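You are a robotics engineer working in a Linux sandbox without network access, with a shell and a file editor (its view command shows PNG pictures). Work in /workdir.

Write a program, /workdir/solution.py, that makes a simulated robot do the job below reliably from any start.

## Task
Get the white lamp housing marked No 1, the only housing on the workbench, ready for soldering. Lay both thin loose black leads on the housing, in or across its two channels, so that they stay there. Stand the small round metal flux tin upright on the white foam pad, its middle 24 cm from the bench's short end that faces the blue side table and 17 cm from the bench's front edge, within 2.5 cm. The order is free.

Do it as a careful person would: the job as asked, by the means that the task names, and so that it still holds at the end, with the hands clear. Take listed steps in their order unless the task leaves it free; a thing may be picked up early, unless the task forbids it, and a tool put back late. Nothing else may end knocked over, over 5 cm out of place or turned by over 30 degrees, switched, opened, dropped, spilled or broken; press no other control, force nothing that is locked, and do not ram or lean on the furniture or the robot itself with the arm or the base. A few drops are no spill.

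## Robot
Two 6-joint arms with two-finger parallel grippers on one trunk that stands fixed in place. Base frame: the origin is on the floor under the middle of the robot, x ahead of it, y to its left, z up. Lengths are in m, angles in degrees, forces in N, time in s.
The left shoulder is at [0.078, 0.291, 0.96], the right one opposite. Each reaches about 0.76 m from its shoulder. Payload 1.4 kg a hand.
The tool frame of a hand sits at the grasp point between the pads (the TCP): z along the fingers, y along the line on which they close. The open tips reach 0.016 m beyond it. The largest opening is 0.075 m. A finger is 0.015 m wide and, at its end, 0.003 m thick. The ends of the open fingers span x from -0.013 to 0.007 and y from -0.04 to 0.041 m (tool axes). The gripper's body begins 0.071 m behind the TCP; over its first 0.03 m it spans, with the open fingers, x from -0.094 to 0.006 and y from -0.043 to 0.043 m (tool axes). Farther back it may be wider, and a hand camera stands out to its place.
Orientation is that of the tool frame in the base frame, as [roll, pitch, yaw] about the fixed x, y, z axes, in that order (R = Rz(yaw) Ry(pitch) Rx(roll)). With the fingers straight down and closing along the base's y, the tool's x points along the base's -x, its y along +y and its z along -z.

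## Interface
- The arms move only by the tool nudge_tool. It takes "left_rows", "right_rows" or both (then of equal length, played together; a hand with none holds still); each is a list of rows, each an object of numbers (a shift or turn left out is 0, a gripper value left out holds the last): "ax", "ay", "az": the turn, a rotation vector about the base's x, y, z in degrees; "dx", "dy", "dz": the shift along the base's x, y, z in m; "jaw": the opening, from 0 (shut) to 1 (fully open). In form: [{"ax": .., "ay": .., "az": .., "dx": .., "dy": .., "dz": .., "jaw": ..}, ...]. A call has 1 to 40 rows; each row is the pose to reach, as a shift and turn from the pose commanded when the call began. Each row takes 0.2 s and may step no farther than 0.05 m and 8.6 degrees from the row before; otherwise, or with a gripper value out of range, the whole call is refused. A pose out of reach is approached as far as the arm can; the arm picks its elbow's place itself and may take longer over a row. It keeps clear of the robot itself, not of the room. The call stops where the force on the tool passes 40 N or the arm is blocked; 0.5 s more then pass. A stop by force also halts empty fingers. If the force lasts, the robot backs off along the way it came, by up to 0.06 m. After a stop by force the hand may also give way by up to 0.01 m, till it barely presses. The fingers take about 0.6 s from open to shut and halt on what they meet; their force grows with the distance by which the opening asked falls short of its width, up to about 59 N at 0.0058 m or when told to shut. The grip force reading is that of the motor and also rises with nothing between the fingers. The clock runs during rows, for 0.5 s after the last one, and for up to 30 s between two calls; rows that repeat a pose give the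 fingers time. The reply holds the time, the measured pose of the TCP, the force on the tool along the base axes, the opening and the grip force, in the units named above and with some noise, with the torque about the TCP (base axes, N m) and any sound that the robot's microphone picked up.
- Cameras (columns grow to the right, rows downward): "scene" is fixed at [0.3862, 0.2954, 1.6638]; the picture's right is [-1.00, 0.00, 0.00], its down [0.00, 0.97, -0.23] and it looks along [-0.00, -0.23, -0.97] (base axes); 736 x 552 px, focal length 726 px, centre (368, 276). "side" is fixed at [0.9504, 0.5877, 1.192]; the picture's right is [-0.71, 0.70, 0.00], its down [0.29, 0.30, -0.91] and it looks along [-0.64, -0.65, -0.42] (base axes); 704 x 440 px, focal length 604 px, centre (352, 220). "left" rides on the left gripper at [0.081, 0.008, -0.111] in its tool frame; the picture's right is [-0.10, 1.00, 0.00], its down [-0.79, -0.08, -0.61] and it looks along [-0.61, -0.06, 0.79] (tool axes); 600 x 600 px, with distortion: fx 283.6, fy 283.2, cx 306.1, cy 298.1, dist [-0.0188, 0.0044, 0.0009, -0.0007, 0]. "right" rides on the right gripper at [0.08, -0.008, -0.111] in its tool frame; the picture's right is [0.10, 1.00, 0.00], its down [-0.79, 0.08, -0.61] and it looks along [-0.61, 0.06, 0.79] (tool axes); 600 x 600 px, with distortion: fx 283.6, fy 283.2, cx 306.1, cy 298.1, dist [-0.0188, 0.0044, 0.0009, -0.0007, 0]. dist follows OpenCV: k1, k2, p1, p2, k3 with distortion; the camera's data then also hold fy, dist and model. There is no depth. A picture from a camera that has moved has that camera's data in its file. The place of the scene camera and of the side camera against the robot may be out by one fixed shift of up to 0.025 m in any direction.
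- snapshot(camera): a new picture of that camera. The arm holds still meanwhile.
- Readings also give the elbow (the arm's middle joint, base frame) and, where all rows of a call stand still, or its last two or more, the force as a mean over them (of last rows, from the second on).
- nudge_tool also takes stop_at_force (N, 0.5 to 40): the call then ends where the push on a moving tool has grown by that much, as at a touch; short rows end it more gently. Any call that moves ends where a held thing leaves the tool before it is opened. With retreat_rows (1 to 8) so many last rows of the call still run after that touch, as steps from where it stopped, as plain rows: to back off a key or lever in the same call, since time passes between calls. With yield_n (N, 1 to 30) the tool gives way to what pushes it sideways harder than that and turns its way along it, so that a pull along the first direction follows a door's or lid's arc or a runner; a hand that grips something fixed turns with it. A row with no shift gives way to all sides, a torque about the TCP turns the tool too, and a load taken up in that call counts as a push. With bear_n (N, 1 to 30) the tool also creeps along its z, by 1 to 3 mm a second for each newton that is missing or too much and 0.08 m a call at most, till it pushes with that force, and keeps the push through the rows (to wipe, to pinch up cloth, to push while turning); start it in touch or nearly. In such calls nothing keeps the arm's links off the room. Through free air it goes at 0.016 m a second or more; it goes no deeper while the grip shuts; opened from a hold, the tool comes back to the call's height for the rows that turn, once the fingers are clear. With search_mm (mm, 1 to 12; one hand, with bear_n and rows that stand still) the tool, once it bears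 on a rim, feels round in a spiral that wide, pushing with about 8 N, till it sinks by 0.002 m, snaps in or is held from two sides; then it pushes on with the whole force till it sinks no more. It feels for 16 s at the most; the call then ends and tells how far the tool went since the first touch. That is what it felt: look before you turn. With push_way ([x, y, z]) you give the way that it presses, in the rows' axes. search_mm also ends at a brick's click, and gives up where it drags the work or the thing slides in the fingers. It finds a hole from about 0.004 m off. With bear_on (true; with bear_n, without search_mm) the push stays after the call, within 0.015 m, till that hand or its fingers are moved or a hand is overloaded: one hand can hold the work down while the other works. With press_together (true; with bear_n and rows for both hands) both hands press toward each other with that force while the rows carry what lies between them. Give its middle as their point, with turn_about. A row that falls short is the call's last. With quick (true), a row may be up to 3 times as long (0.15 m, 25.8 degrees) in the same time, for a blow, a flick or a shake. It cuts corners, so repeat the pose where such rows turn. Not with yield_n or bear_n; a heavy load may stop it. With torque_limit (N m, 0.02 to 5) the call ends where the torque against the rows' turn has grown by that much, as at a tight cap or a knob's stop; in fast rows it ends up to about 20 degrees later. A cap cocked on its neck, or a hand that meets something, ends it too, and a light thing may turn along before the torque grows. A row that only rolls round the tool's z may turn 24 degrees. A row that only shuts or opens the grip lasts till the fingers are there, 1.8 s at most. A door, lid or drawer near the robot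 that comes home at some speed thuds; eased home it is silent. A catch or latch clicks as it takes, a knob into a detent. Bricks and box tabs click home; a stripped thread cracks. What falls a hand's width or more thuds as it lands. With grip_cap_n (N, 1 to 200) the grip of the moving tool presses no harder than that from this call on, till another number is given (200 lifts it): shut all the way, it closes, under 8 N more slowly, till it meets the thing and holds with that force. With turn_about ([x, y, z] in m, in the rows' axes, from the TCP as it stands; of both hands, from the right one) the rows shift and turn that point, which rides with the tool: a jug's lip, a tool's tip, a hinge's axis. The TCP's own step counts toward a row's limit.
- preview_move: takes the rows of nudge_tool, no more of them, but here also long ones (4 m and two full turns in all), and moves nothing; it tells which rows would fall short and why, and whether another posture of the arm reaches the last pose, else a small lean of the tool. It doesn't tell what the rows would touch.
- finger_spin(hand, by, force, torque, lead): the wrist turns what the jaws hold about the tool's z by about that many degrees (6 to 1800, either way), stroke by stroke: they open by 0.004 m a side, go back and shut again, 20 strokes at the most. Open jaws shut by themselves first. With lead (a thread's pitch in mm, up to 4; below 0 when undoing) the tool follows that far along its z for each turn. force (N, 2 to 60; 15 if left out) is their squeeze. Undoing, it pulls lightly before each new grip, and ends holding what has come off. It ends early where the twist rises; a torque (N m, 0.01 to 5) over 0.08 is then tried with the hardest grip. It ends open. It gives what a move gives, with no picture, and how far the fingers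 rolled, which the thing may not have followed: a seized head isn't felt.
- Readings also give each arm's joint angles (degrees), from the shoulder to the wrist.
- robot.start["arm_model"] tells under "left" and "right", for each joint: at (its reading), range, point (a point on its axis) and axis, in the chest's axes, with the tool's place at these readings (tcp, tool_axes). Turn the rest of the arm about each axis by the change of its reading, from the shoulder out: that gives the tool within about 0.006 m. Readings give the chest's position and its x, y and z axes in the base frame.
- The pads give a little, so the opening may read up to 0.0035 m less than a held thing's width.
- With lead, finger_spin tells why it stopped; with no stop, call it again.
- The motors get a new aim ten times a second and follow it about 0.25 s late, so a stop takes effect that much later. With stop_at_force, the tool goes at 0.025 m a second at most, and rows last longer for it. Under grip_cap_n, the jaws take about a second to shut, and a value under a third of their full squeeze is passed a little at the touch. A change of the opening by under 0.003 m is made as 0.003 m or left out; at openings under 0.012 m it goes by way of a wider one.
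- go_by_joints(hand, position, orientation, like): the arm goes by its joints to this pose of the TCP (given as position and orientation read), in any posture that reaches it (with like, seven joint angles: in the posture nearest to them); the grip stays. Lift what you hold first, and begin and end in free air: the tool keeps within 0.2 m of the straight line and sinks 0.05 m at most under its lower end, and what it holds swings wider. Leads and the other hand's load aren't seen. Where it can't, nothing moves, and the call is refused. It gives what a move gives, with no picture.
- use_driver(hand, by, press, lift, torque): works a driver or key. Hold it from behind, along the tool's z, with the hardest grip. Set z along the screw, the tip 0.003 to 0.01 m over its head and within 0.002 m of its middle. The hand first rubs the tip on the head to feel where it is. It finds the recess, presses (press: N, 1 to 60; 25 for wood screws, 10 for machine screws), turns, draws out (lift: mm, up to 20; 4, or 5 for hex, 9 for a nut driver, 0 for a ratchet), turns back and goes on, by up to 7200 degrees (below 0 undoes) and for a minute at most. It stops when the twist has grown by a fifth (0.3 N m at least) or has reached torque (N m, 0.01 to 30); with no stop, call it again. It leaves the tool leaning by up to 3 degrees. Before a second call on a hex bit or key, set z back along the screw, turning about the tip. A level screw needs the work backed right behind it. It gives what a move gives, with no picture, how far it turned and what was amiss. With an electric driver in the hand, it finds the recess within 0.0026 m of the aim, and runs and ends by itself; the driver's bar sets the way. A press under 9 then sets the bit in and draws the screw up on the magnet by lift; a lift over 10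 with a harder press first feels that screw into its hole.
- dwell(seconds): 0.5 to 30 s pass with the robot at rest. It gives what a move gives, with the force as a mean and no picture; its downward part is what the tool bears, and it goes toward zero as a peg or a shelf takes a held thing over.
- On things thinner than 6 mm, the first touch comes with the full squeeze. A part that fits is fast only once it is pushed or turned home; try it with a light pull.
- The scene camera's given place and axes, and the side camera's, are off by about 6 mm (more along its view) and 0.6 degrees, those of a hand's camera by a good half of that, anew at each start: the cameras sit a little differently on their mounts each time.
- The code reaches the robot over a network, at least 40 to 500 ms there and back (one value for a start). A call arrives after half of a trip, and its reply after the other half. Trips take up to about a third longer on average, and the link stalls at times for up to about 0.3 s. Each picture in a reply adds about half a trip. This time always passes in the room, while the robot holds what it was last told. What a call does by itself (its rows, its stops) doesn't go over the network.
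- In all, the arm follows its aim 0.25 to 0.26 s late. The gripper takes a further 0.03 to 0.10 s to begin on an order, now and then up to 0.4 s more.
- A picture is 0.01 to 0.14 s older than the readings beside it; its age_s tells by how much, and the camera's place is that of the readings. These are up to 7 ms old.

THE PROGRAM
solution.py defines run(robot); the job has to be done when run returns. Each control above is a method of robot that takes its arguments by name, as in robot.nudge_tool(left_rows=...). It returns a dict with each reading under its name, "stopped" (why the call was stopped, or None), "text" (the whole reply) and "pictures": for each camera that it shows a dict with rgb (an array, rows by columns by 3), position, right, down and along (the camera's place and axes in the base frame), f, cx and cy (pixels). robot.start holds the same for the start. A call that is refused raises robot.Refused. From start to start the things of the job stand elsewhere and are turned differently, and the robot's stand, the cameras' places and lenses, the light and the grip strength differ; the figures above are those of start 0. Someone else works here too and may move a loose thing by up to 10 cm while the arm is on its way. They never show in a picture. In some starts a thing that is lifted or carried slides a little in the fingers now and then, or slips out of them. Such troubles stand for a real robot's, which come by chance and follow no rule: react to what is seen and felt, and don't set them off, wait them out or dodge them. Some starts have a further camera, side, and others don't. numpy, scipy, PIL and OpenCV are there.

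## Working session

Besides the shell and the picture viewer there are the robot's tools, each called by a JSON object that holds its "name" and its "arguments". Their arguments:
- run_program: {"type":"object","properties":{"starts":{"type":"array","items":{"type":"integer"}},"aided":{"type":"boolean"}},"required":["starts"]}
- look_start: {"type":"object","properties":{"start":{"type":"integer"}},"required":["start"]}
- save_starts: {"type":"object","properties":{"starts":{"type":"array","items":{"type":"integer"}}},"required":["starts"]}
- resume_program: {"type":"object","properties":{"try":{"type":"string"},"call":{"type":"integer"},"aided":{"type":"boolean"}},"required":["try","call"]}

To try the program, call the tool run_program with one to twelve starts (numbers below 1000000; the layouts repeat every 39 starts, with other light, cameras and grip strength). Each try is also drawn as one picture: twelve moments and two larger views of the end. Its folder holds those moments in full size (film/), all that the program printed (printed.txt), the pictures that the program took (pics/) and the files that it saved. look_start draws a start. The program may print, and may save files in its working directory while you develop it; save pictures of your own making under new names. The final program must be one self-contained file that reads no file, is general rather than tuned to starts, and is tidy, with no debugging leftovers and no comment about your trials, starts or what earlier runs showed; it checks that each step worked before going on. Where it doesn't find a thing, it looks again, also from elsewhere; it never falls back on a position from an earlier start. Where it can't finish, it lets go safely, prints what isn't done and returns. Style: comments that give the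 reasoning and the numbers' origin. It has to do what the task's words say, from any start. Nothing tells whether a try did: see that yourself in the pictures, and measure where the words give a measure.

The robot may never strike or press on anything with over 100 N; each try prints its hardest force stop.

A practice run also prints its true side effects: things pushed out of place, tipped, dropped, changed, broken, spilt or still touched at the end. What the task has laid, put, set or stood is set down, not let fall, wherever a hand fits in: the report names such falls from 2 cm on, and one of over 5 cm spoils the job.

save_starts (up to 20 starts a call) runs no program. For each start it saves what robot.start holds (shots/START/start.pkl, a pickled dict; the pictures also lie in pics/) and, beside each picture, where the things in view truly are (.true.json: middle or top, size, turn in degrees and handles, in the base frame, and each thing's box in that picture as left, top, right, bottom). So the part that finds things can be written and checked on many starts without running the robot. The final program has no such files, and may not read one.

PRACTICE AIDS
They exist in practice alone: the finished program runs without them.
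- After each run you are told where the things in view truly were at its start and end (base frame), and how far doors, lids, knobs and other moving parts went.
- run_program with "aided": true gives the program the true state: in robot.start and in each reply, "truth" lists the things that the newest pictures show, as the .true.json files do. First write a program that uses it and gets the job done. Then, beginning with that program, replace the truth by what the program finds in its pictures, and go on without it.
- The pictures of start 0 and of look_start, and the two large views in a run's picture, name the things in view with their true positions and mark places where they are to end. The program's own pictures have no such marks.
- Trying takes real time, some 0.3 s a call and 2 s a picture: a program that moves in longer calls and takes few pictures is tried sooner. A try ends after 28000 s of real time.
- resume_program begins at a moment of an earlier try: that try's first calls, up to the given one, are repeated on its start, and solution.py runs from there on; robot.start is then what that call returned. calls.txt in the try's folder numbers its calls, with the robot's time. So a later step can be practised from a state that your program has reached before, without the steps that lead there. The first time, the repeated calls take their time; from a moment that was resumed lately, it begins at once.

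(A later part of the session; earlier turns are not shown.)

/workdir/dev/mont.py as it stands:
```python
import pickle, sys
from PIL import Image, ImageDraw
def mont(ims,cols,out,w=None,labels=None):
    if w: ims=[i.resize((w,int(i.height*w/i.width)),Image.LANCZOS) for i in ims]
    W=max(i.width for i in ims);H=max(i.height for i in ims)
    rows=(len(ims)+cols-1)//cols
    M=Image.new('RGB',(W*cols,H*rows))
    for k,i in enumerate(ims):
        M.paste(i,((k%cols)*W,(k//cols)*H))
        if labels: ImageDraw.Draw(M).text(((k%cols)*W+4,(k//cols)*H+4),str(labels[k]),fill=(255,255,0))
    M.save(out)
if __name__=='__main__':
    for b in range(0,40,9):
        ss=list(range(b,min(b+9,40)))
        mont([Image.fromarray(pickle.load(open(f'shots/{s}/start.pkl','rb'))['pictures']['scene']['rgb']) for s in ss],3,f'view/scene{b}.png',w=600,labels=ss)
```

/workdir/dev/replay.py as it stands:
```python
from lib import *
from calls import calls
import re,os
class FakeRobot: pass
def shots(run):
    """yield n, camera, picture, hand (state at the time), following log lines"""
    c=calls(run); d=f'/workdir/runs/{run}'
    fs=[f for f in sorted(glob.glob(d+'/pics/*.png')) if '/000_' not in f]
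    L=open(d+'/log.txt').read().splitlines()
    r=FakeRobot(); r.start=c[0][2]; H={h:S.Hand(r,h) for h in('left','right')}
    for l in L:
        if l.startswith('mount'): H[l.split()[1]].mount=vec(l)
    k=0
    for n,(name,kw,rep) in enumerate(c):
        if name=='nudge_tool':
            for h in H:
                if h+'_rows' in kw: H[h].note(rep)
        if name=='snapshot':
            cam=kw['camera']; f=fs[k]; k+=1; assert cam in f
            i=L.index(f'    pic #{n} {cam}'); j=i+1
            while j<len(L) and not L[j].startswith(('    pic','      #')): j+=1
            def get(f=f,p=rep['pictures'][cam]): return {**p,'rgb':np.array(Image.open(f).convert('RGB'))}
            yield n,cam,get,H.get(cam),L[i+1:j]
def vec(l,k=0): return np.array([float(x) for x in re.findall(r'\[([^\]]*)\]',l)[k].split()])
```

```bash
cd /workdir && cat src/g_job.py src/y_debug.py
```

```text
GOAL_FROM_END, GOAL_FROM_FRONT = 0.24, 0.17
GOAL_SLACK = 0.013


class Survey:
    """What is where on the bench, gathered from one view or more."""

    def __init__(self, bench=None):
        self.bench = bench
        self.housing = self.stand = self.tin = None
        self.cable, self.loose, self.laid = np.zeros((0, 3)), [], []

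    def missing(self):
        found = {"the bench's corner": self.bench, "the housing": self.housing, "the iron's stand": self.stand,
                 "the tin": self.tin, "a lead": True if len(self.loose + self.laid) >= 2 else None}
        return [name for name, thing in found.items() if thing is None]

    def read(self, view, before=None):
        """Look in this view for whatever is still missing."""
        self.bench = self.bench or find_bench(view)
        if self.housing is None:
            pose = find_housing(view)
            if pose is not None:
                self.housing = np.r_[raised(view, pose[:3], HOUSING_Z), pose[3:]]
        if self.stand is None and self.bench:
            self.stand = find_stand(view, self.bench)
        if not len(self.cable):
            cable = find_cable(view)
            self.cable = raised(view, cable, np.where(self.on_plate(cable, 0.02), PLATE_Z + 0.006, LEAD_Z))
        if self.tin is None:
            self.tin = find_tin(view, WORK_AREA, self.rim_height)
        if self.bench and self.housing is not None and len(self.loose + self.laid) < 2:
            self.read_leads(view, before)

    def read_leads(self, view, before):
        chart = Chart(view, LAID_Z, [self.housing[:2] - 0.13, self.housing[:2] + 0.13])
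        band = within(self.housing, np.array([GASKET[0] - 0.005, 0.09]), chart.xy)
        lines = find_leads(chart, dark_lines(chart) * band, dark_lines(chart, 0.25) * band,
                           self.housing[3] + np.arange(35, 146, 5), 0.6)
        upper, lower = [line for line in lines if within(self.housing, FLANGE, line.mean(0), -0.012)], []
        chart = Chart(view, LEAD_Z)
        floor = at_height(chart.xy, LEAD_Z)
        if before is not None:
            top = raised(view, floor, HOUSING_Z)
            pattern = housing_pattern(*np.moveaxis((top - self.housing[:3]) @ turn(UP, self.housing[3]), -1, 0)[:2])
            gaskets = cv2.morphologyEx(np.uint8(pattern < 0), cv2.MORPH_GRADIENT, chart.disc(0.003))
            fresh = new_lines(chart, Chart(before, LEAD_Z)) * on_bench(self.bench, chart.xy, -0.06)
            fresh = np.where(gaskets, fresh.clip(max=0.3), fresh)
            lower += find_leads(chart, fresh, fresh, cover=0.6)
        solid = sum(view.outline(np.vstack([points for _, points in parts]))
                    for parts in (self.housing_parts(), self.stand_parts()[:-1]) if parts)
        clear = (cv2.dilate(lookup(solid, view.project(floor)), chart.disc(0.004)) == 0) & on_bench(self.bench, chart.xy, 0.012)
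        lower += find_leads(chart, dark_lines(chart) * clear, dark_lines(chart, 0.25) * clear)
        leads = []
        for line in upper + sorted(lower, key=len, reverse=True):
            seen = view.project(line)
            if all(np.percentile(cKDTree(view.project(other)).query(seen)[0], 40) > 3 for other in leads):
                leads.append(self.drape(view, line))
        laid = [line for line in leads if self.spans(line)]
        self.laid = max(self.laid, laid[:2], key=len)
        self.loose = max(self.loose, [line for line in leads if not self.spans(line)], key=len)[:2 - len(self.laid)]

    def drape(self, view, line):
        """A traced line at its true heights: on the pad, the plate or the housing, or sloping down from that."""
        top = raised(view, line, LAID_Z)
        over = within(self.housing, FLANGE, top)
        height = LEAD_Z + (PLATE_Z - PAD_Z) * self.on_plate(raised(view, line, PLATE_Z))
        if over.any():
            height = np.maximum(height, LAID_Z - 0.5 * cKDTree(top[over]).query(top)[0])
        return raised(view, line, height)

    def spans(self, line):
        """Whether a lead lies across both channels, with its weight well on the housing."""
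        across = (line - self.housing[:3]) @ heading(self.housing[3] + 90)
        middle = line[np.abs(across).argmin()]
        return across.min() < -0.035 and across.max() > 0.035 and within(self.housing, FLANGE, middle, -0.008)

    def on_plate(self, xy, margin=0.0):
        return np.zeros(xy.shape[:-1], bool) if self.stand is None else within(self.stand, PLATE, xy, margin)

    def rim_height(self, xy):
        return (PLATE_Z if self.on_plate(xy) else PAD_Z) + TIN_HEIGHT

    def goal(self):
        corner, inward, along = self.bench
        return corner + GOAL_FROM_FRONT * inward + GOAL_FROM_END * along

    def tin_stands(self):
        return bool(self.bench) and self.tin is not None and np.linalg.norm(self.tin[:2] - self.goal()) < GOAL_SLACK

    def housing_parts(self):
        body = box(np.r_[-FLANGE, BENCH_Z - HOUSING_Z], np.r_[FLANGE, 0.0], 0.006)
        return [] if self.housing is None else [(0.0, placed(body, self.housing[None])[0])]

    def stand_parts(self):
        parts = [(0.0, box(np.r_[-PLATE, BENCH_Z], np.r_[PLATE, PLATE_Z], 0.006))]
        parts += [(radius, polyline(rod)) for radius, rod in STAND_RODS]
        return [] if self.stand is None else [(radius, placed(points, self.stand[None])[0]) for radius, points in parts]

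    def obstacles(self, but=None):
        parts = [(0.003, self.cable)] + self.housing_parts() + self.stand_parts()
        if self.tin is not None and self.tin is not but:
            parts.append((0.0, tin_points(self.tin)))
        return Obstacles(parts + [(0.004, line) for line in self.loose + self.laid if line is not but])

    def spots(self):
        """Places on the pad round the tin's goal, at the height of its rim, the nearest first."""
        steps = np.arange(-0.15, 0.151, 0.03)
        grid = options(steps, steps, [0.0]).T
        spots = at_height(self.goal(), PAD_Z + TIN_HEIGHT) + grid[np.argsort(np.linalg.norm(grid, axis=1))]
        return spots[on_bench(self.bench, spots, 0.08)]


def travel(hand, goal, obstacles, jaw=None):
    """Go to a posture by the joints' direct way, lifted over whatever is under it."""
    chain, points = hand.chain, hand_points(max(hand.opening, jaw or 0))
    margin, pace = (0.035, 0.035) if hand.load is None else (0.018, 0.018)
    if hand.load is not None:
        points = np.vstack([points, hand.load])
    path = np.vstack([hand.q, chain.sweep(hand.q, goal, pace)])
    tips, Rs = chain.forward(path)
    heights = np.linspace(tips[0, 2], tips[-1, 2], len(tips))
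    for level in np.arange(0.95, heights.min() - 0.01, -0.01):
        low = np.flatnonzero(heights < level + 0.01)
        if len(low):
            heights[low[obstacles.gap(points, at_height(tips[low], level), Rs[low]) < margin]] = level + 0.01
    heights = ndimage.maximum_filter1d(heights, 3)
    over = chain.solve(at_height(tips, heights), Rs, path)[0]
    up, down = (chain.line(path[k], chain.forward(over[k][None])[0][0], None, pace) for k in (0, -1))
    D(' travel', hand.name, 'to', tips[-1], 'heights', heights[::3].round(2))  #D
    hand.follow(np.vstack([up[:-1], over, down[-2::-1], goal]), jaw)


def go(hand, tip, R, obstacles, jaw=None):
    travel(hand, hand.chain.solve(tip, R)[0][0], obstacles, jaw)


def pinch(hand, what, load, R):
    hand.grip(0.0)
    D('  gripped', hand.opening)  #D
    if not HELD[0] < hand.opening < HELD[1]:
        raise Setback(f"the fingers didn't close on {what}")
    hand.load, hand.grasp = load, R


def release(hand, opening):
    hand.ease()
    hand.load = None
    hand.grip(opening)
    hand.move(hand.tip + 0.045 * UP, pace=0.012)


class Job:
    def __init__(self, robot):
        self.robot = robot
        self.hands = Hand(robot, "left"), Hand(robot, "right")
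        self.shift = np.zeros(3)
        self.seen, self.first = Survey(), None

    def park(self):
        for hand in self.hands:
            if not hand.parked():
                travel(hand, hand.rest, self.seen.obstacles())

    def fixed_view(self, camera):
        return View(self.robot.snapshot(camera=camera)["pictures"][camera], self.shift)

    def views(self):
        """The bench as the scene camera sees it, and then from elsewhere for as long as more is asked for."""
        self.park()
        if not D.blind:  #D
         yield self.fixed_view("scene")  #D
        yield self.fixed_view("scene")  #F
        if "side" in self.robot.start["pictures"]:
            yield self.fixed_view("side")
        for hand, y in zip(self.hands, (0.17, -0.08)):
            for lean in (0.0, 25.0):
                go(hand, np.array([0.42, y, 0.96]), attitude(0.0, lean), self.seen.obstacles(), 0.01)
                yield hand.view()
            self.park()
        if not D.blind:  #D
         yield self.fixed_view("scene")  #D
        yield self.fixed_view("scene")  #F

    def survey(self):
        seen = Survey(self.seen.bench)
        for view in self.views():
            seen.read(view, self.first if self.first and np.allclose(view.position, self.first.position) else None)
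            self.first = self.first or view
            D('survey missing', seen.missing()) if seen.missing() else 0  #D
            if not seen.missing():
                break
        self.seen = seen
        self.park()
        D('survey housing', seen.housing, 'tin', seen.tin, 'goal', seen.bench and seen.goal(), 'loose', [l.mean(0) for l in seen.loose], 'laid', [l.mean(0) for l in seen.laid])  #D

    def sight_housing(self, hand):
        """How far from its surveyed place a hand above the housing finds it, or None."""
        middle = self.seen.housing[:3]
        pose = find_housing(hand.view(), [middle[:2] - 0.16, middle[:2] + 0.16], 3.0, self.seen.housing)
        if pose is None or abs((pose[3] - self.seen.housing[3] + 90) % 180 - 90) > 12:
            return None
        level = Rotation.from_euler("xy", pose[4:], degrees=True).as_matrix()
        return hand.tip + (pose[:3] - hand.tip) @ level - middle

    def calibrate(self):
        shots = [(View(self.robot.start["pictures"][hand.name]), hand.tip, hand.R) for hand in self.hands]
        self.park()
        for hand, shot in zip(self.hands, shots):
            hand.calibrate([shot, (hand.view(), hand.tip, hand.R)])
            D('mount', hand.name, hand.mount)  #D
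        hand = self.hands[0]
        for _ in range(3):
            pose = find_housing(self.fixed_view("scene"))
            if pose is None:
                continue
            self.shift[2] += HOUSING_Z - pose[2]
            self.seen.housing = np.r_[pose[:2], HOUSING_Z, pose[3:]]
            reach = pose[:2] - hand.chain.points[0, :2]
            R = attitude(bearing(reach) + 20, np.interp(np.linalg.norm(reach), [0.43, 0.60], [15, 40]))
            go(hand, at_height(pose, HOUSING_Z + 0.09), R, self.seen.obstacles(), 0.01)
            offset = self.sight_housing(hand)
            self.park()
            again = find_housing(self.fixed_view("scene"))
            if offset is not None and again is not None and np.linalg.norm((again - pose)[:2]) < 0.008:
                self.shift[:2] += offset[:2]
                hand.correct(0.7 * offset[2] * UP)
                D('shift', self.shift, 'seen', offset + self.seen.housing[:3])  #D
                return

    def choose_lead(self):
        seen, best = self.seen, (np.inf,)
        for line in seen.loose:
            obstacles = seen.obstacles(line)
            for hand, extra in zip(self.hands, (0.0, 2.0)):
                for cost, tip, R, opening, end in lead_grasps(hand, line, seen.housing, obstacles) if extra < best[0] else []:
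                    if cost + extra >= best[0] - 0.3:
                        break
                    cost += extra + lead_place(hand, R, held_lead(R, end), seen.housing, seen.laid, obstacles)[0]
                    if cost < best[0]:
                        best = cost, hand, line, tip, R, opening, end
        if np.isinf(best[0]):
            raise Setback("no hand can get at a lead")
        D('lead plan', best[0], best[1].name, best[3], D.yl(best[4]), best[5])  #D
        return best[1:]

    def pick_lead(self, hand, line, tip, R, opening, end):
        go(hand, tip + 0.065 * UP, R, self.seen.obstacles(line), opening)
        for aside, lengthwise, height in ((0.04, 0.03, 0.024), (0.012, 0.01, 0.013)):
            view = hand.view()
            if line[:, 2].max() < HOUSING_Z:
                view.hidden += view.outline(self.seen.housing_parts()[0][1])
            shift = track_lead(view, line, tip + (LEAD_Z - PAD_Z) * UP, aside, lengthwise)
            D.draw(view, 'trk')  #D
            if shift is None:
                raise Setback("the lead isn't where it was")
            tip, line = tip + shift, line + shift
            hand.move(tip + height * UP, R, pace=0.012)
        hand.touch_down(tip[2] - 0.02)
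        pinch(hand, "a lead", held_lead(R, end), R)
        hand.move(hand.tip + 0.02 * UP, pace=0.01)
        hand.move(at_height(hand.tip, max(hand.tip[2], HOUSING_Z + 0.04)))
        view = hand.view()
        found, sure = held_end(view, hand.tip, end)
        D.draw(view, 'end')  #D
        D('  held end', np.linalg.norm(found - hand.tip), sure, 'planned', np.linalg.norm(end))  #D
        if sure or np.linalg.norm(found - hand.tip) > np.linalg.norm(end):
            end = found - hand.tip
            hand.load = held_lead(R, end)
        if not 0.025 < np.linalg.norm(end) < 0.09:
            raise Setback("the lead is held too near its end")

    def lay_lead(self):
        hand, line, tip, R, opening, end = self.choose_lead()
        hand.tried.append((tip, R))
        self.pick_lead(hand, line, tip, R, opening, end)
        obstacles = self.seen.obstacles(line)
        cost, tip, R = lead_place(hand, R, hand.load, self.seen.housing, self.seen.laid, obstacles)
        D('place plan', cost, tip, D.yl(R))  #D
        if np.isinf(cost):
            raise Setback("the lead can't be laid as it is held")
        D.drop(hand, 'lead', tip + 0.04 * UP, R, obstacles)  #D
        go(hand, tip + 0.04 * UP, R, obstacles)
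        offset = self.sight_housing(hand)
        D('  offset', offset)  #D
        if offset is None or np.linalg.norm(offset) > 0.025:
            raise Setback("the housing isn't where it was")
        hand.move(tip + offset + 0.015 * UP, R, pace=0.012)
        if not hand.touch_down(tip[2] + offset[2] - 0.02):
            raise Setback("the lead didn't come to rest on the housing")
        release(hand, 0.016)
        hand.tried.pop()

    def choose_pinch(self, obstacles):
        """Straight to the goal if a hand can; otherwise to a free spot on the way, for the other hand."""
        rim, goal = self.seen.tin, at_height(self.seen.goal(), PAD_Z + TIN_HEIGHT)
        spots = self.seen.spots()
        room = obstacles.tree.query(at_height(spots, PAD_Z + 0.01))[0] - TIN_RADIUS
        nearer = np.linalg.norm(spots - goal, axis=1) < np.linalg.norm(rim - goal) - 0.04
        for choices in ([goal], spots[nearer & (room > 0.025)]):
            best = min(((*tin_plan(hand, rim, choices, obstacles), hand) for hand in self.hands), key=lambda plan: plan[0])
            if np.isfinite(best[0]):
                D('tin plan', best[0], best[5].name, best[1], D.yl(best[2]), best[3], D.yl(best[4]))  #D
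                return best[1:]
        raise Setback("no hand can get at the tin")

    def move_tin(self):
        rim = self.seen.tin
        obstacles = self.seen.obstacles(rim)
        side, R, spot, turned, hand = self.choose_pinch(obstacles)
        back, tip = -np.cross(R[:, 1], UP), wall_point(rim, R, side)
        hand.tried.append((tip, R))
        go(hand, tip + 0.115 * UP + 0.02 * back, R, obstacles, PINCH_OPENING)
        for spread, standoff in ((0.012, 0.06 * UP + 0.01 * back), (0.005, 0.024 * UP), (0.003, 0.0)):
            pose, value = track_tin(hand.view(), rim, spread)
            D('  tin fit', pose, value)  #D
            if value < 0.55 or np.linalg.norm(pose[:3] - rim) > 4 * spread:
                raise Setback("the tin isn't where it was")
            rim, tip = pose[:3], placed(wall_point(np.zeros(3), R, side)[None], pose[None])[0, 0]
            hand.move(tip + standoff, R, pace=0.01)
        D('  at depth', hand.tip - tip)  #D
        D.peek(hand)  #D
        obstacles.shift = rim - self.seen.tin
        end = wall_point(spot + obstacles.shift, turned, side)
        pinch(hand, "the tin's wall", (tin_points(rim) - tip) @ R, R)
        hand.move(hand.tip + 0.018 * UP, pace=0.008)
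        hand.move(hand.tip + 0.014 * UP + 0.018 * back, pace=0.008)
        D.peek(hand)  #D
        D.drop(hand, 'tin', end + 0.025 * UP, turned, obstacles)  #D
        go(hand, end + 0.025 * UP, turned, obstacles)
        if not hand.touch_down(end[2] - 0.025):
            raise Setback("the tin didn't come to rest on the pad")
        release(hand, PINCH_OPENING)
        hand.tried.pop()

    def withdraw(self, hand):
        """Set down what the hand holds at its safe place, let go and come up."""
        if hand.load is not None:
            obstacles = self.seen.obstacles()
            place = refuge(hand, self.seen.spots(), obstacles)
            if place:
                with contextlib.suppress(Setback):
                    go(hand, place[0] + 0.025 * UP, place[1], obstacles)
            with contextlib.suppress(Setback):
                hand.touch_down(PAD_Z - 0.02)
        if not hand.parked():
            hand.load = None
            for _ in range(2):
                with contextlib.suppress(Setback):
                    return release(hand, max(hand.opening, PINCH_OPENING))

    def attempt(self, step):
        try:
            step()
            return True
        except Setback as why:
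            print("Setback:", why)
            D('SETBACK', why)  #D
            for hand in self.hands:
                self.withdraw(hand)
            return False

    def work(self):
        self.attempt(self.calibrate)
        tries = {self.lay_lead: 9, self.move_tin: 7, None: 3}
        while True:
            surveyed, seen = self.attempt(self.survey), self.seen
            if not surveyed:
                step = None
            elif seen.loose and tries[self.lay_lead]:
                step = self.lay_lead
            elif seen.stand is not None and seen.tin is not None and not seen.tin_stands() and tries[self.move_tin]:
                step = self.move_tin
            else:
                break
            if not tries[step]:
                break
            tries[step] -= 1
            if step:
                self.attempt(step)
        self.attempt(self.park)
        self.report()

    def report(self):
        seen = self.seen
        undone = [f"{name} wasn't found" for name in seen.missing()]
        if len(seen.laid) < 2:
            undone.append(f"{len(seen.laid)} of the 2 leads are seen on the housing")
        if not seen.tin_stands():
            undone.append("the tin isn't seen at its place on the pad")
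        print("Not done: " + "; ".join(undone) if undone else "Done: both leads lie on the housing and the tin stands at its place.")


def run(robot):
    robot = D.begin(robot)  #D
    Job(robot).work()


class Debug:
    f=None; peeks=True; blind=False
    def __call__(s,*a):
        def fm(x):
            if isinstance(x,(float,np.floating)): return f'{x:.4g}'
            if isinstance(x,np.ndarray): return '['+' '.join(f'{v:.4f}'.rstrip('0') for v in x.ravel())+']'
            if isinstance(x,list): return '('+', '.join(map(fm,x))+')'
            return str(x)
        if s.f: print(*map(fm,a),file=s.f,flush=True)
    def yl(s,R): return int(round(bearing(-R[:,0]+R[:,2]))),int(round(np.degrees(np.arccos(-R[2,2]))))
    def moved(s,hand,aim,r): s(f'      #{s.n} t{r["time_s"]:.0f}',hand.name[0],hand.tip,'aim',(aim-hand.tip).round(3),'F',np.round(r[hand.name+'_force']),'op',hand.opening,r['stopped'] or '')
    line=None; drops={}
    def draw(s,view,tag):
        if not s.f or s.line is None: return
        im=np.uint8(255*(view.rgb/255)**0.7*(1-0.3*view.hidden.clip(0,1)[...,None]))
        for p in view.project(s.line[::2]): cv2.circle(im,tuple(np.int32(p.round())),1,(0,255,0),-1)
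        cv2.imwrite(f'o_{s.n:03d}_{tag}.jpg',im[:420,:,::-1]); s.line=None
    def drop(s,hand,kind,tip,R,obstacles):
        if not s.drops.get(kind): return
        lo,hi=s.drops[kind].pop(0)
        if hi==0: return
        share=np.random.default_rng(int(abs(hand.tip[0])*1e7)).uniform(lo,hi)
        q=hand.q+share*(hand.chain.solve(tip,R)[0][0]-hand.q); (t,),(r,)=hand.chain.forward(q[None])
        go(hand,at_height(t,max(hand.tip[2],tip[2]) if kind=='lead' else hand.tip[2]),r,obstacles)
        s('FORCED DROP',kind,share,hand.tip); hand.load=None; hand.grip(0.025); raise Setback('forced drop %s %.2f'%(kind,share))
    def peek(s,hand):
        if s.peeks: hand.robot.snapshot(camera=hand.name)
    def begin(s,robot):
        import pickle
        s.f=open('log.txt','w'); s.n=0; rec=open('calls.pkl','wb')
        def slim(r): return {**r,'pictures':{c:{k:v for k,v in p.items() if k!='rgb'} for c,p in r['pictures'].items()}}
        pickle.dump(('start',{},slim(robot.start)),rec); seen={}
        class Proxy:
            start=robot.start; Refused=robot.Refused
            def __getattr__(p,name):
                def call(**kw):
                    s.n+=1; r=getattr(robot,name)(**kw); pickle.dump((name,kw,slim(r)),rec); rec.flush()
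                    if name=='snapshot': s(f'    pic #{s.n}',kw['camera'])
                    return r
                return call
        return Proxy()
D=Debug()
```

View /workdir/start0/pics/000_scene.png

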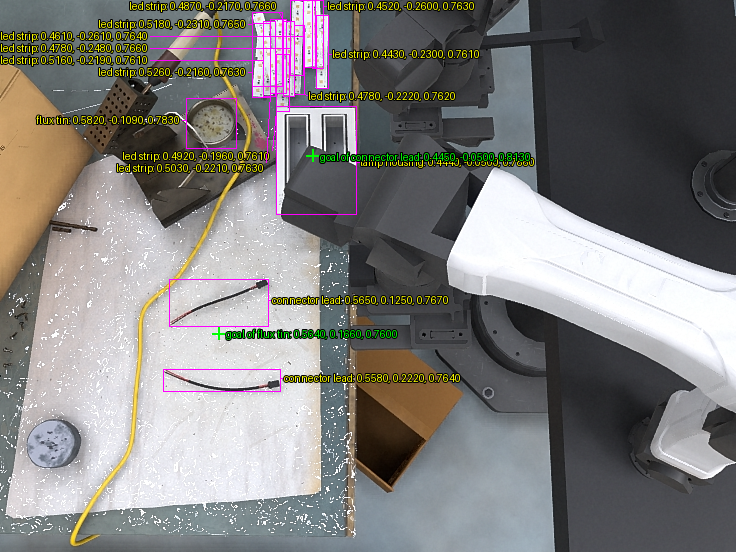

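```bash
cd /workdir && ls runs | tail -20; ls runs/017* | head -60; cat dev/ov.py dev/resurvey.py dev/lg.sh dev/brief.py
```

```text
014_start28
015_start28
016_start100
016_start101
016_start102
016_start103
016_start104
016_start105
016_start106
016_start107
016_start108
016_start109
016_start17
016_start28
017_start105
017_start110
017_start111
017_start112
017_start113
017_start28
runs/017_start105:
calls.pkl
calls.txt
film
film.png
log.txt
o_012_trk.jpg
o_014_trk.jpg
o_024_end.jpg
o_033_trk.jpg
o_035_trk.jpg
o_044_end.jpg
o_058_trk.jpg
o_060_trk.jpg
o_069_end.jpg
o_084_trk.jpg
o_086_trk.jpg
o_096_end.jpg
pics
printed.txt
solution.py

runs/017_start110:
calls.pkl
calls.txt
film
film.png
log.txt
o_012_trk.jpg
o_014_trk.jpg
o_023_end.jpg
o_032_trk.jpg
o_034_trk.jpg
o_044_end.jpg
pics
printed.txt
solution.py

runs/017_start111:
calls.pkl
calls.txt
film
film.png
log.txt
o_012_trk.jpg
o_014_trk.jpg
o_024_end.jpg
o_033_trk.jpg
o_035_trk.jpg
o_045_end.jpg
o_060_trk.jpg
o_062_trk.jpg
o_069_trk.jpg
o_076_trk.jpg
o_078_trk.jpg
o_085_trk.jpg
o_092_trk.jpg
o_094_trk.jpg
o_101_trk.jpg
o_103_trk.jpg
import sys,glob
sys.path.insert(0,'/workdir/dev')
from mont import mont
from PIL import Image
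# usage: ov.py RUNGLOB tag cols width [first last]
fs=sorted(sum([glob.glob(f'/workdir/runs/{g}/o_*{sys.argv[2]}*.jpg') for g in sys.argv[1].split(',')],[]))
if len(sys.argv)>5: fs=fs[int(sys.argv[5]):int(sys.argv[6])]
mont([Image.open(f) for f in fs],int(sys.argv[3]),'/workdir/view/a.png',w=int(sys.argv[4]),labels=[f.split('/')[-2][9:]+f.split('/')[-1][1:-4] for f in fs])
# usage: resurvey.py RUNGLOB [draw indices] : redo the surveys of recorded runs
from replay import *
ims=[]
for d in sorted(sum([glob.glob('/workdir/runs/'+g) for g in sys.argv[1].split(',')],[])):
    run=d.split('/')[-1]
    L=open(d+'/log.txt').read().splitlines(); sh=vec([l for l in L if l.startswith('shift')][0])
    gs=[g for n,cam,g,h,l in shots(run) if cam=='scene'][2:]
    first=None; bench=None; out=[]
    for k,g in enumerate(gs):
        v=S.View(g(),sh); s=S.Survey(bench); t0=time.time(); s.read(v,first); first=first or v; bench=s.bench
        out.append(f'{len(s.laid)}+{len(s.loose)}'+''.join('(%.0f,z%.0f)'%(1000*np.linalg.norm(l[-1]-l[0]),1000*(l[:,2].max()-.766)) for l in s.loose)+('' if s.tin is not None else ' NOTIN'))
        if len(sys.argv)>2 and (sys.argv[2]=='all' or str(k) in sys.argv[2].split(',')):
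            im=cv2.resize(g8(v.rgb,0.7),None,fx=2,fy=2,interpolation=cv2.INTER_CUBIC)
            for ls,c in ((s.laid,(0,255,0)),(s.loose,(255,0,0))):
                for l in ls:
                    for p in v.project(l[::3]): cv2.circle(im,tuple(np.int32(2*p+0.5)),1,c,-1)
            c=np.int32(2*v.project(s.housing[:3]+[0.04,0.06,0])); im=np.pad(im,((250,250),(250,250),(0,0)))
            cv2.putText(im,f'{run[9:]}:{k}',(c[0]+10,c[1]+25),0,0.7,(255,255,0),2)
            ims.append(Image.fromarray(im[c[1]:c[1]+500,c[0]:c[0]+500]))
    print(run,*out,'%.1fs'%(time.time()-t0),flush=True)
if ims: mont(ims,min(4,len(ims)),'/workdir/view/a.png',w=400)
#!/bin/bash
# brief log
grep -v -E "lead candidate|strength|^  stand|^  bench|^    pic|^  housing" /workdir/runs/$1/log.txt | cut -c1-${2:-150}
import sys,glob,re,os
import numpy as np
for d in sorted(glob.glob(f'/workdir/runs/{sys.argv[1]}_*')):
    L=open(d+'/log.txt').read().splitlines()
    miss=np.array([[float(x) for x in re.findall(r'-?\d+',l.replace('.',' '))] for l in L if l.startswith('       miss')])
    out=[os.path.basename(d)[4:],f'miss rms {np.sqrt((miss[:,:3]**2).mean(0)).round(1)} max {np.abs(miss[:,:3]).max():.0f} elbow {miss[:,3].min():.0f}']
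    out+=['T'+' '.join(l.split()[3:7]) for l in L if l.startswith('tin plan')]
    out+=['\n    trk',' '.join('%.0f/%.0f(%.2f)'%(1000*float(l.split()[1]),1000*float(l.split()[2]),float(l.split()[-1])) for l in L if l.startswith('  track'))]
    out+=['tin',' '.join(l.split()[-1][1:4] for l in L if l.startswith('  tin fit')),'grip',' '.join('%.1f'%(1000*float(l.split()[-1])) for l in L if l.startswith('  gripped'))]
    out+=['end',' '.join('%.0f%s/%.0f'%(1000*float(l.split()[2]),'' if 'True' in l else '?',1000*float(l.split()[-1])) for l in L if l.startswith('  held end'))]
    out+=['\n    '+l[:110] for l in L if l.startswith(('SETBACK','survey missing'))]
    print(*out)
```

```bash
cd /workdir && python3 dev/ov.py '017_*' end 5 360 && cp view/a.png view/b.png && python3 dev/brief.py 017
```

```text
start105 miss rms [2.9 2.2 5.3] max 34 elbow 32 Tright 1 (48, 49) Tleft -1 (-114, 19) 
    trk 10/0(1.00) -2/3(1.00) 5/-3(1.00) -2/2(1.00) 0/-7(1.00) 0/-3(1.00) -5/-4(0.93) 2/-2(0.90) tin .67 .72 .75 .66 .67 .64 grip 2.6 2.6 2.6 2.9 4.4 4.4 end 65?/70 72/70 54?/58 82?/58 
    SETBACK forced drop lead 0.70 
    SETBACK forced drop lead 0.71 
    survey missing (a lead) 
    survey missing (a lead) 
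    survey missing (a lead) 
    SETBACK no hand can get at a lead 
    SETBACK no hand can get at a lead 
    SETBACK no hand can get at a lead 
    SETBACK no hand can get at a lead 
    SETBACK no hand can get at a lead 
    SETBACK the hand didn't get where it was sent
start110 miss rms [3.6 2.  6.2] max 31 elbow 49 Tright 1 (48, 49) Tleft -1 (-114, 19) 
    trk -15/-11(0.98) 5/-1(0.98) 5/0(1.00) 5/-1(0.98) tin .70 .75 .79 .66 .65 .65 grip 2.7 2.7 3.9 4.3 end 62/70 44/70 
    SETBACK forced drop lead 0.89 
    SETBACK the hand didn't get where it was sent
start111 miss rms [1.4 1.7 3.1] max 13 elbow 31 Tright 1 (48, 49) Tright 1 (78, 49) Tleft -1 (-6, 25) 
    trk -10/-4(1.00) 7/0(1.00) 5/0(1.00) 2/1(1.00) -20/-8(1.00) 10/10(0.89) -15/-4(0.70) -20/-8(1.00) 7/11(0.80) -25/-3(0.66) 0/-3(1.00) 10/0(0.66) 20/-7(0.92) -10/-1(0.59) -15/-7(1.00) 5/10(0.92) tin .67 .74 .75 .60 .66 .74 .64 .65 .67 grip 2.7 2.7 3.6 4.1 4.3 end 70/70 74/70 
    SETBACK forced drop lead 0.66 
    SETBACK the lead isn't where it was 
    SETBACK the lead isn't where it was 
    SETBACK the lead isn't where it was 
    SETBACK the lead isn't where it was 
    SETBACK the lead isn't where it was 
    SETBACK the lead isn't where it was 
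    SETBACK the lead isn't where it was 
    SETBACK the thing slipped from the fingers
start112 miss rms [2.8 1.8 6.1] max 36 elbow 32 Tright 1 (48, 49) Tleft -1 (-66, 22) 
    trk 0/1(1.00) 0/0(1.00) -5/-4(1.00) 5/-1(1.00) -5/-7(0.98) 7/1(1.00) tin .69 .72 .72 .65 .66 .66 grip 2.6 2.6 2.4 4.4 2.6 end 58/58 76?/58 52?/70 
    SETBACK forced drop lead 0.63 
    SETBACK forced drop lead 0.85 
    SETBACK no hand can get at a lead 
    SETBACK no hand can get at a lead 
    SETBACK no hand can get at a lead 
    SETBACK no hand can get at a lead 
    SETBACK no hand can get at a lead 
    SETBACK no hand can get at a lead 
    SETBACK the hand didn't get where it was sent
start113 miss rms [1.5 1.3 3.3] max 15 elbow 31 Tright 1 (42, 49) Tright -1 (18, 49) 
    trk 0/-8(1.00) 10/-3(1.00) -10/-3(1.00) 3/-2(1.00) 5/0(1.00) 5/2(0.99) 0/0(0.00) 0/0(0.00) 0/0(0.00) 0/0(0.00) 0/0(0.00) 0/0(0.00) tin .67 .71 .70 .60 .67 .70 grip 2.4 2.5 2.5 4.5 4.0 end 54/58 66?/70 52/34 
    SETBACK forced drop lead 0.76 
    SETBACK forced drop lead 0.68 
    SETBACK the lead isn't where it was 
    SETBACK the lead isn't where it was 
    SETBACK the lead isn't where it was 
    SETBACK the lead isn't where it was 
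    SETBACK the lead isn't where it was 
    SETBACK the lead isn't where it was 
    SETBACK forced drop tin 0.07
start28 miss rms [4.  1.7 7.2] max 31 elbow 31 Tright 1 (42, 49) Tleft 1 (66, 19) 
    trk -5/-13(1.00) 3/-0(1.00) 20/-11(1.00) -2/-1(1.00) tin .69 .72 .69 .64 .69 .66 grip 2.7 2.3 3.2 3.6 end 70/70 46/34 
    SETBACK forced drop lead 0.95 
    SETBACK the hand didn't get where it was sent
```

View /workdir/view/b.png

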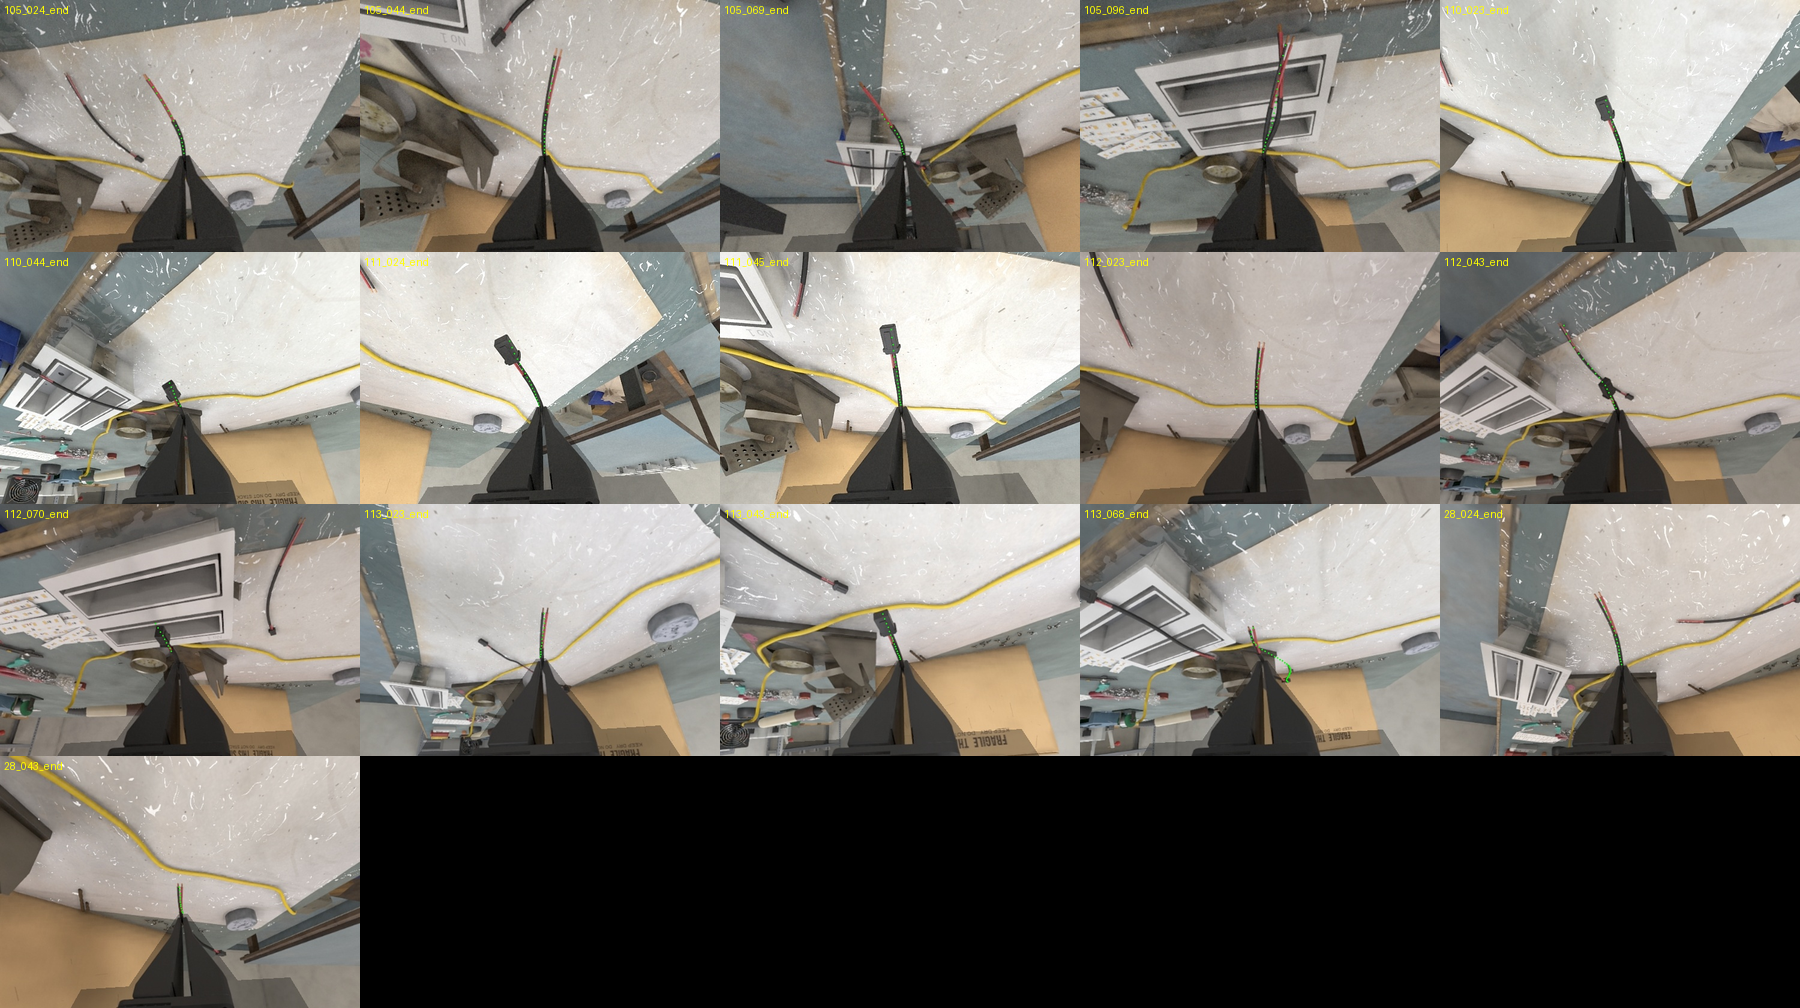

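```bash
cd /workdir && python3 dev/resurvey.py '017_start111,017_start112,017_start113,017_start105' 1,2,3 && cp view/a.png view/b.png; python3 dev/ov.py '017_start111' trk 5 360 4 20; grep -E "lead plan|track" runs/017_start111/log.txt | cut -c1-120
```

```text
017_start105 0+2(139,z0)(126,z0) 0+2(139,z0)(104,z0) 1+1(100,z0) 1+0 1+1(148,z0) 1+1(148,z0) 1+1(148,z0) 1+1(148,z0) 1+1(148,z0) 1+1(148,z0) 1+1(146,z0) 1+1(146,z0) 2.8s
017_start111 0+2(142,z0)(130,z0) 0+2(143,z0)(130,z0) 1+1(143,z0) 1+1(143,z0) 1+1(143,z0) 1+1(143,z0) 1+1(143,z0) 1+1(143,z0) 1+1(143,z0) 1+1(143,z0) 1+1(143,z0) 1+1(143,z0) 1+1(143,z0) 2.9s
017_start112 0+2(137,z0)(126,z0) 0+2(141,z0)(112,z0) 0+2(97,z49)(138,z0) 1+1(144,z0) 1+1(144,z0) 1+1(144,z0) 1+1(144,z0) 1+1(146,z0) 1+1(148,z0) 1+1(144,z0) 1+1(144,z0) 1+1(144,z0) 3.1s
017_start113 0+2(138,z0)(127,z0) 0+2(131,z0)(127,z0) 1+1(133,z0) 1+1(76,z0) 1+1(76,z0) 1+1(76,z0) 1+1(78,z0) 1+1(76,z0) 1+1(76,z0) 1+1(76,z0) 1+1(76,z0) 1+1(121,z49) 2.8s
lead plan 0.79 left [0.5707 0.261 0.762] (43, 31) 0.026
  track -0.01 -0.004 4 seen 0.9681 cover 1
  track 0.006667 0.0004 0 seen 1 cover 1
lead plan 0.79 left [0.5501 0.1044 0.762] (15, 31) 0.026
  track 0.005 0 0 seen 1 cover 1
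  track 0.001667 0.0008 0 seen 1 cover 1
lead plan 13.79 left [0.4478 0.042 0.762] (-63, 45) 0.044
  track -0.02 -0.008 -10 seen 0.7405 cover 1
  track 0.01 0.0104 4 seen 0.1687 cover 0.8884
lead plan 15.2 left [0.4843 0.0368 0.762] (-59, 45) 0.0395
  track -0.015 -0.004 -6 seen 0.7381 cover 0.6957
lead plan 15.85 left [0.4478 0.042 0.762] (-63, 45) 0.044
  track -0.02 -0.008 -10 seen 0.7397 cover 0.9983
  track 0.006667 0.0112 4 seen 0.1334 cover 0.8021
lead plan 17.12 left [0.4724 0.0393 0.762] (-55, 45) 0.0395
  track -0.025 -0.002667 -10 seen 0.5946 cover 0.655
lead plan 18.24 left [0.4478 0.042 0.762] (-48, 17) 0.0395
  track 0 -0.002667 0 seen 0.8769 cover 1
  track 0.01 0 0 seen 0.7415 cover 0.6561
lead plan 18.23 left [0.5073 0.0299 0.762] (-81, 38) 0.044
  track 0.02 -0.006667 4 seen 0.8804 cover 0.9218
  track -0.01 -0.0008 0 seen 0.7088 cover 0.5949
lead plan 18.28 left [0.4478 0.042 0.762] (-63, 45) 0.044
  track -0.015 -0.006667 -8 seen 0.7611 cover 0.996
  track 0.005 0.0096 4 seen 0.1655 cover 0.915
```

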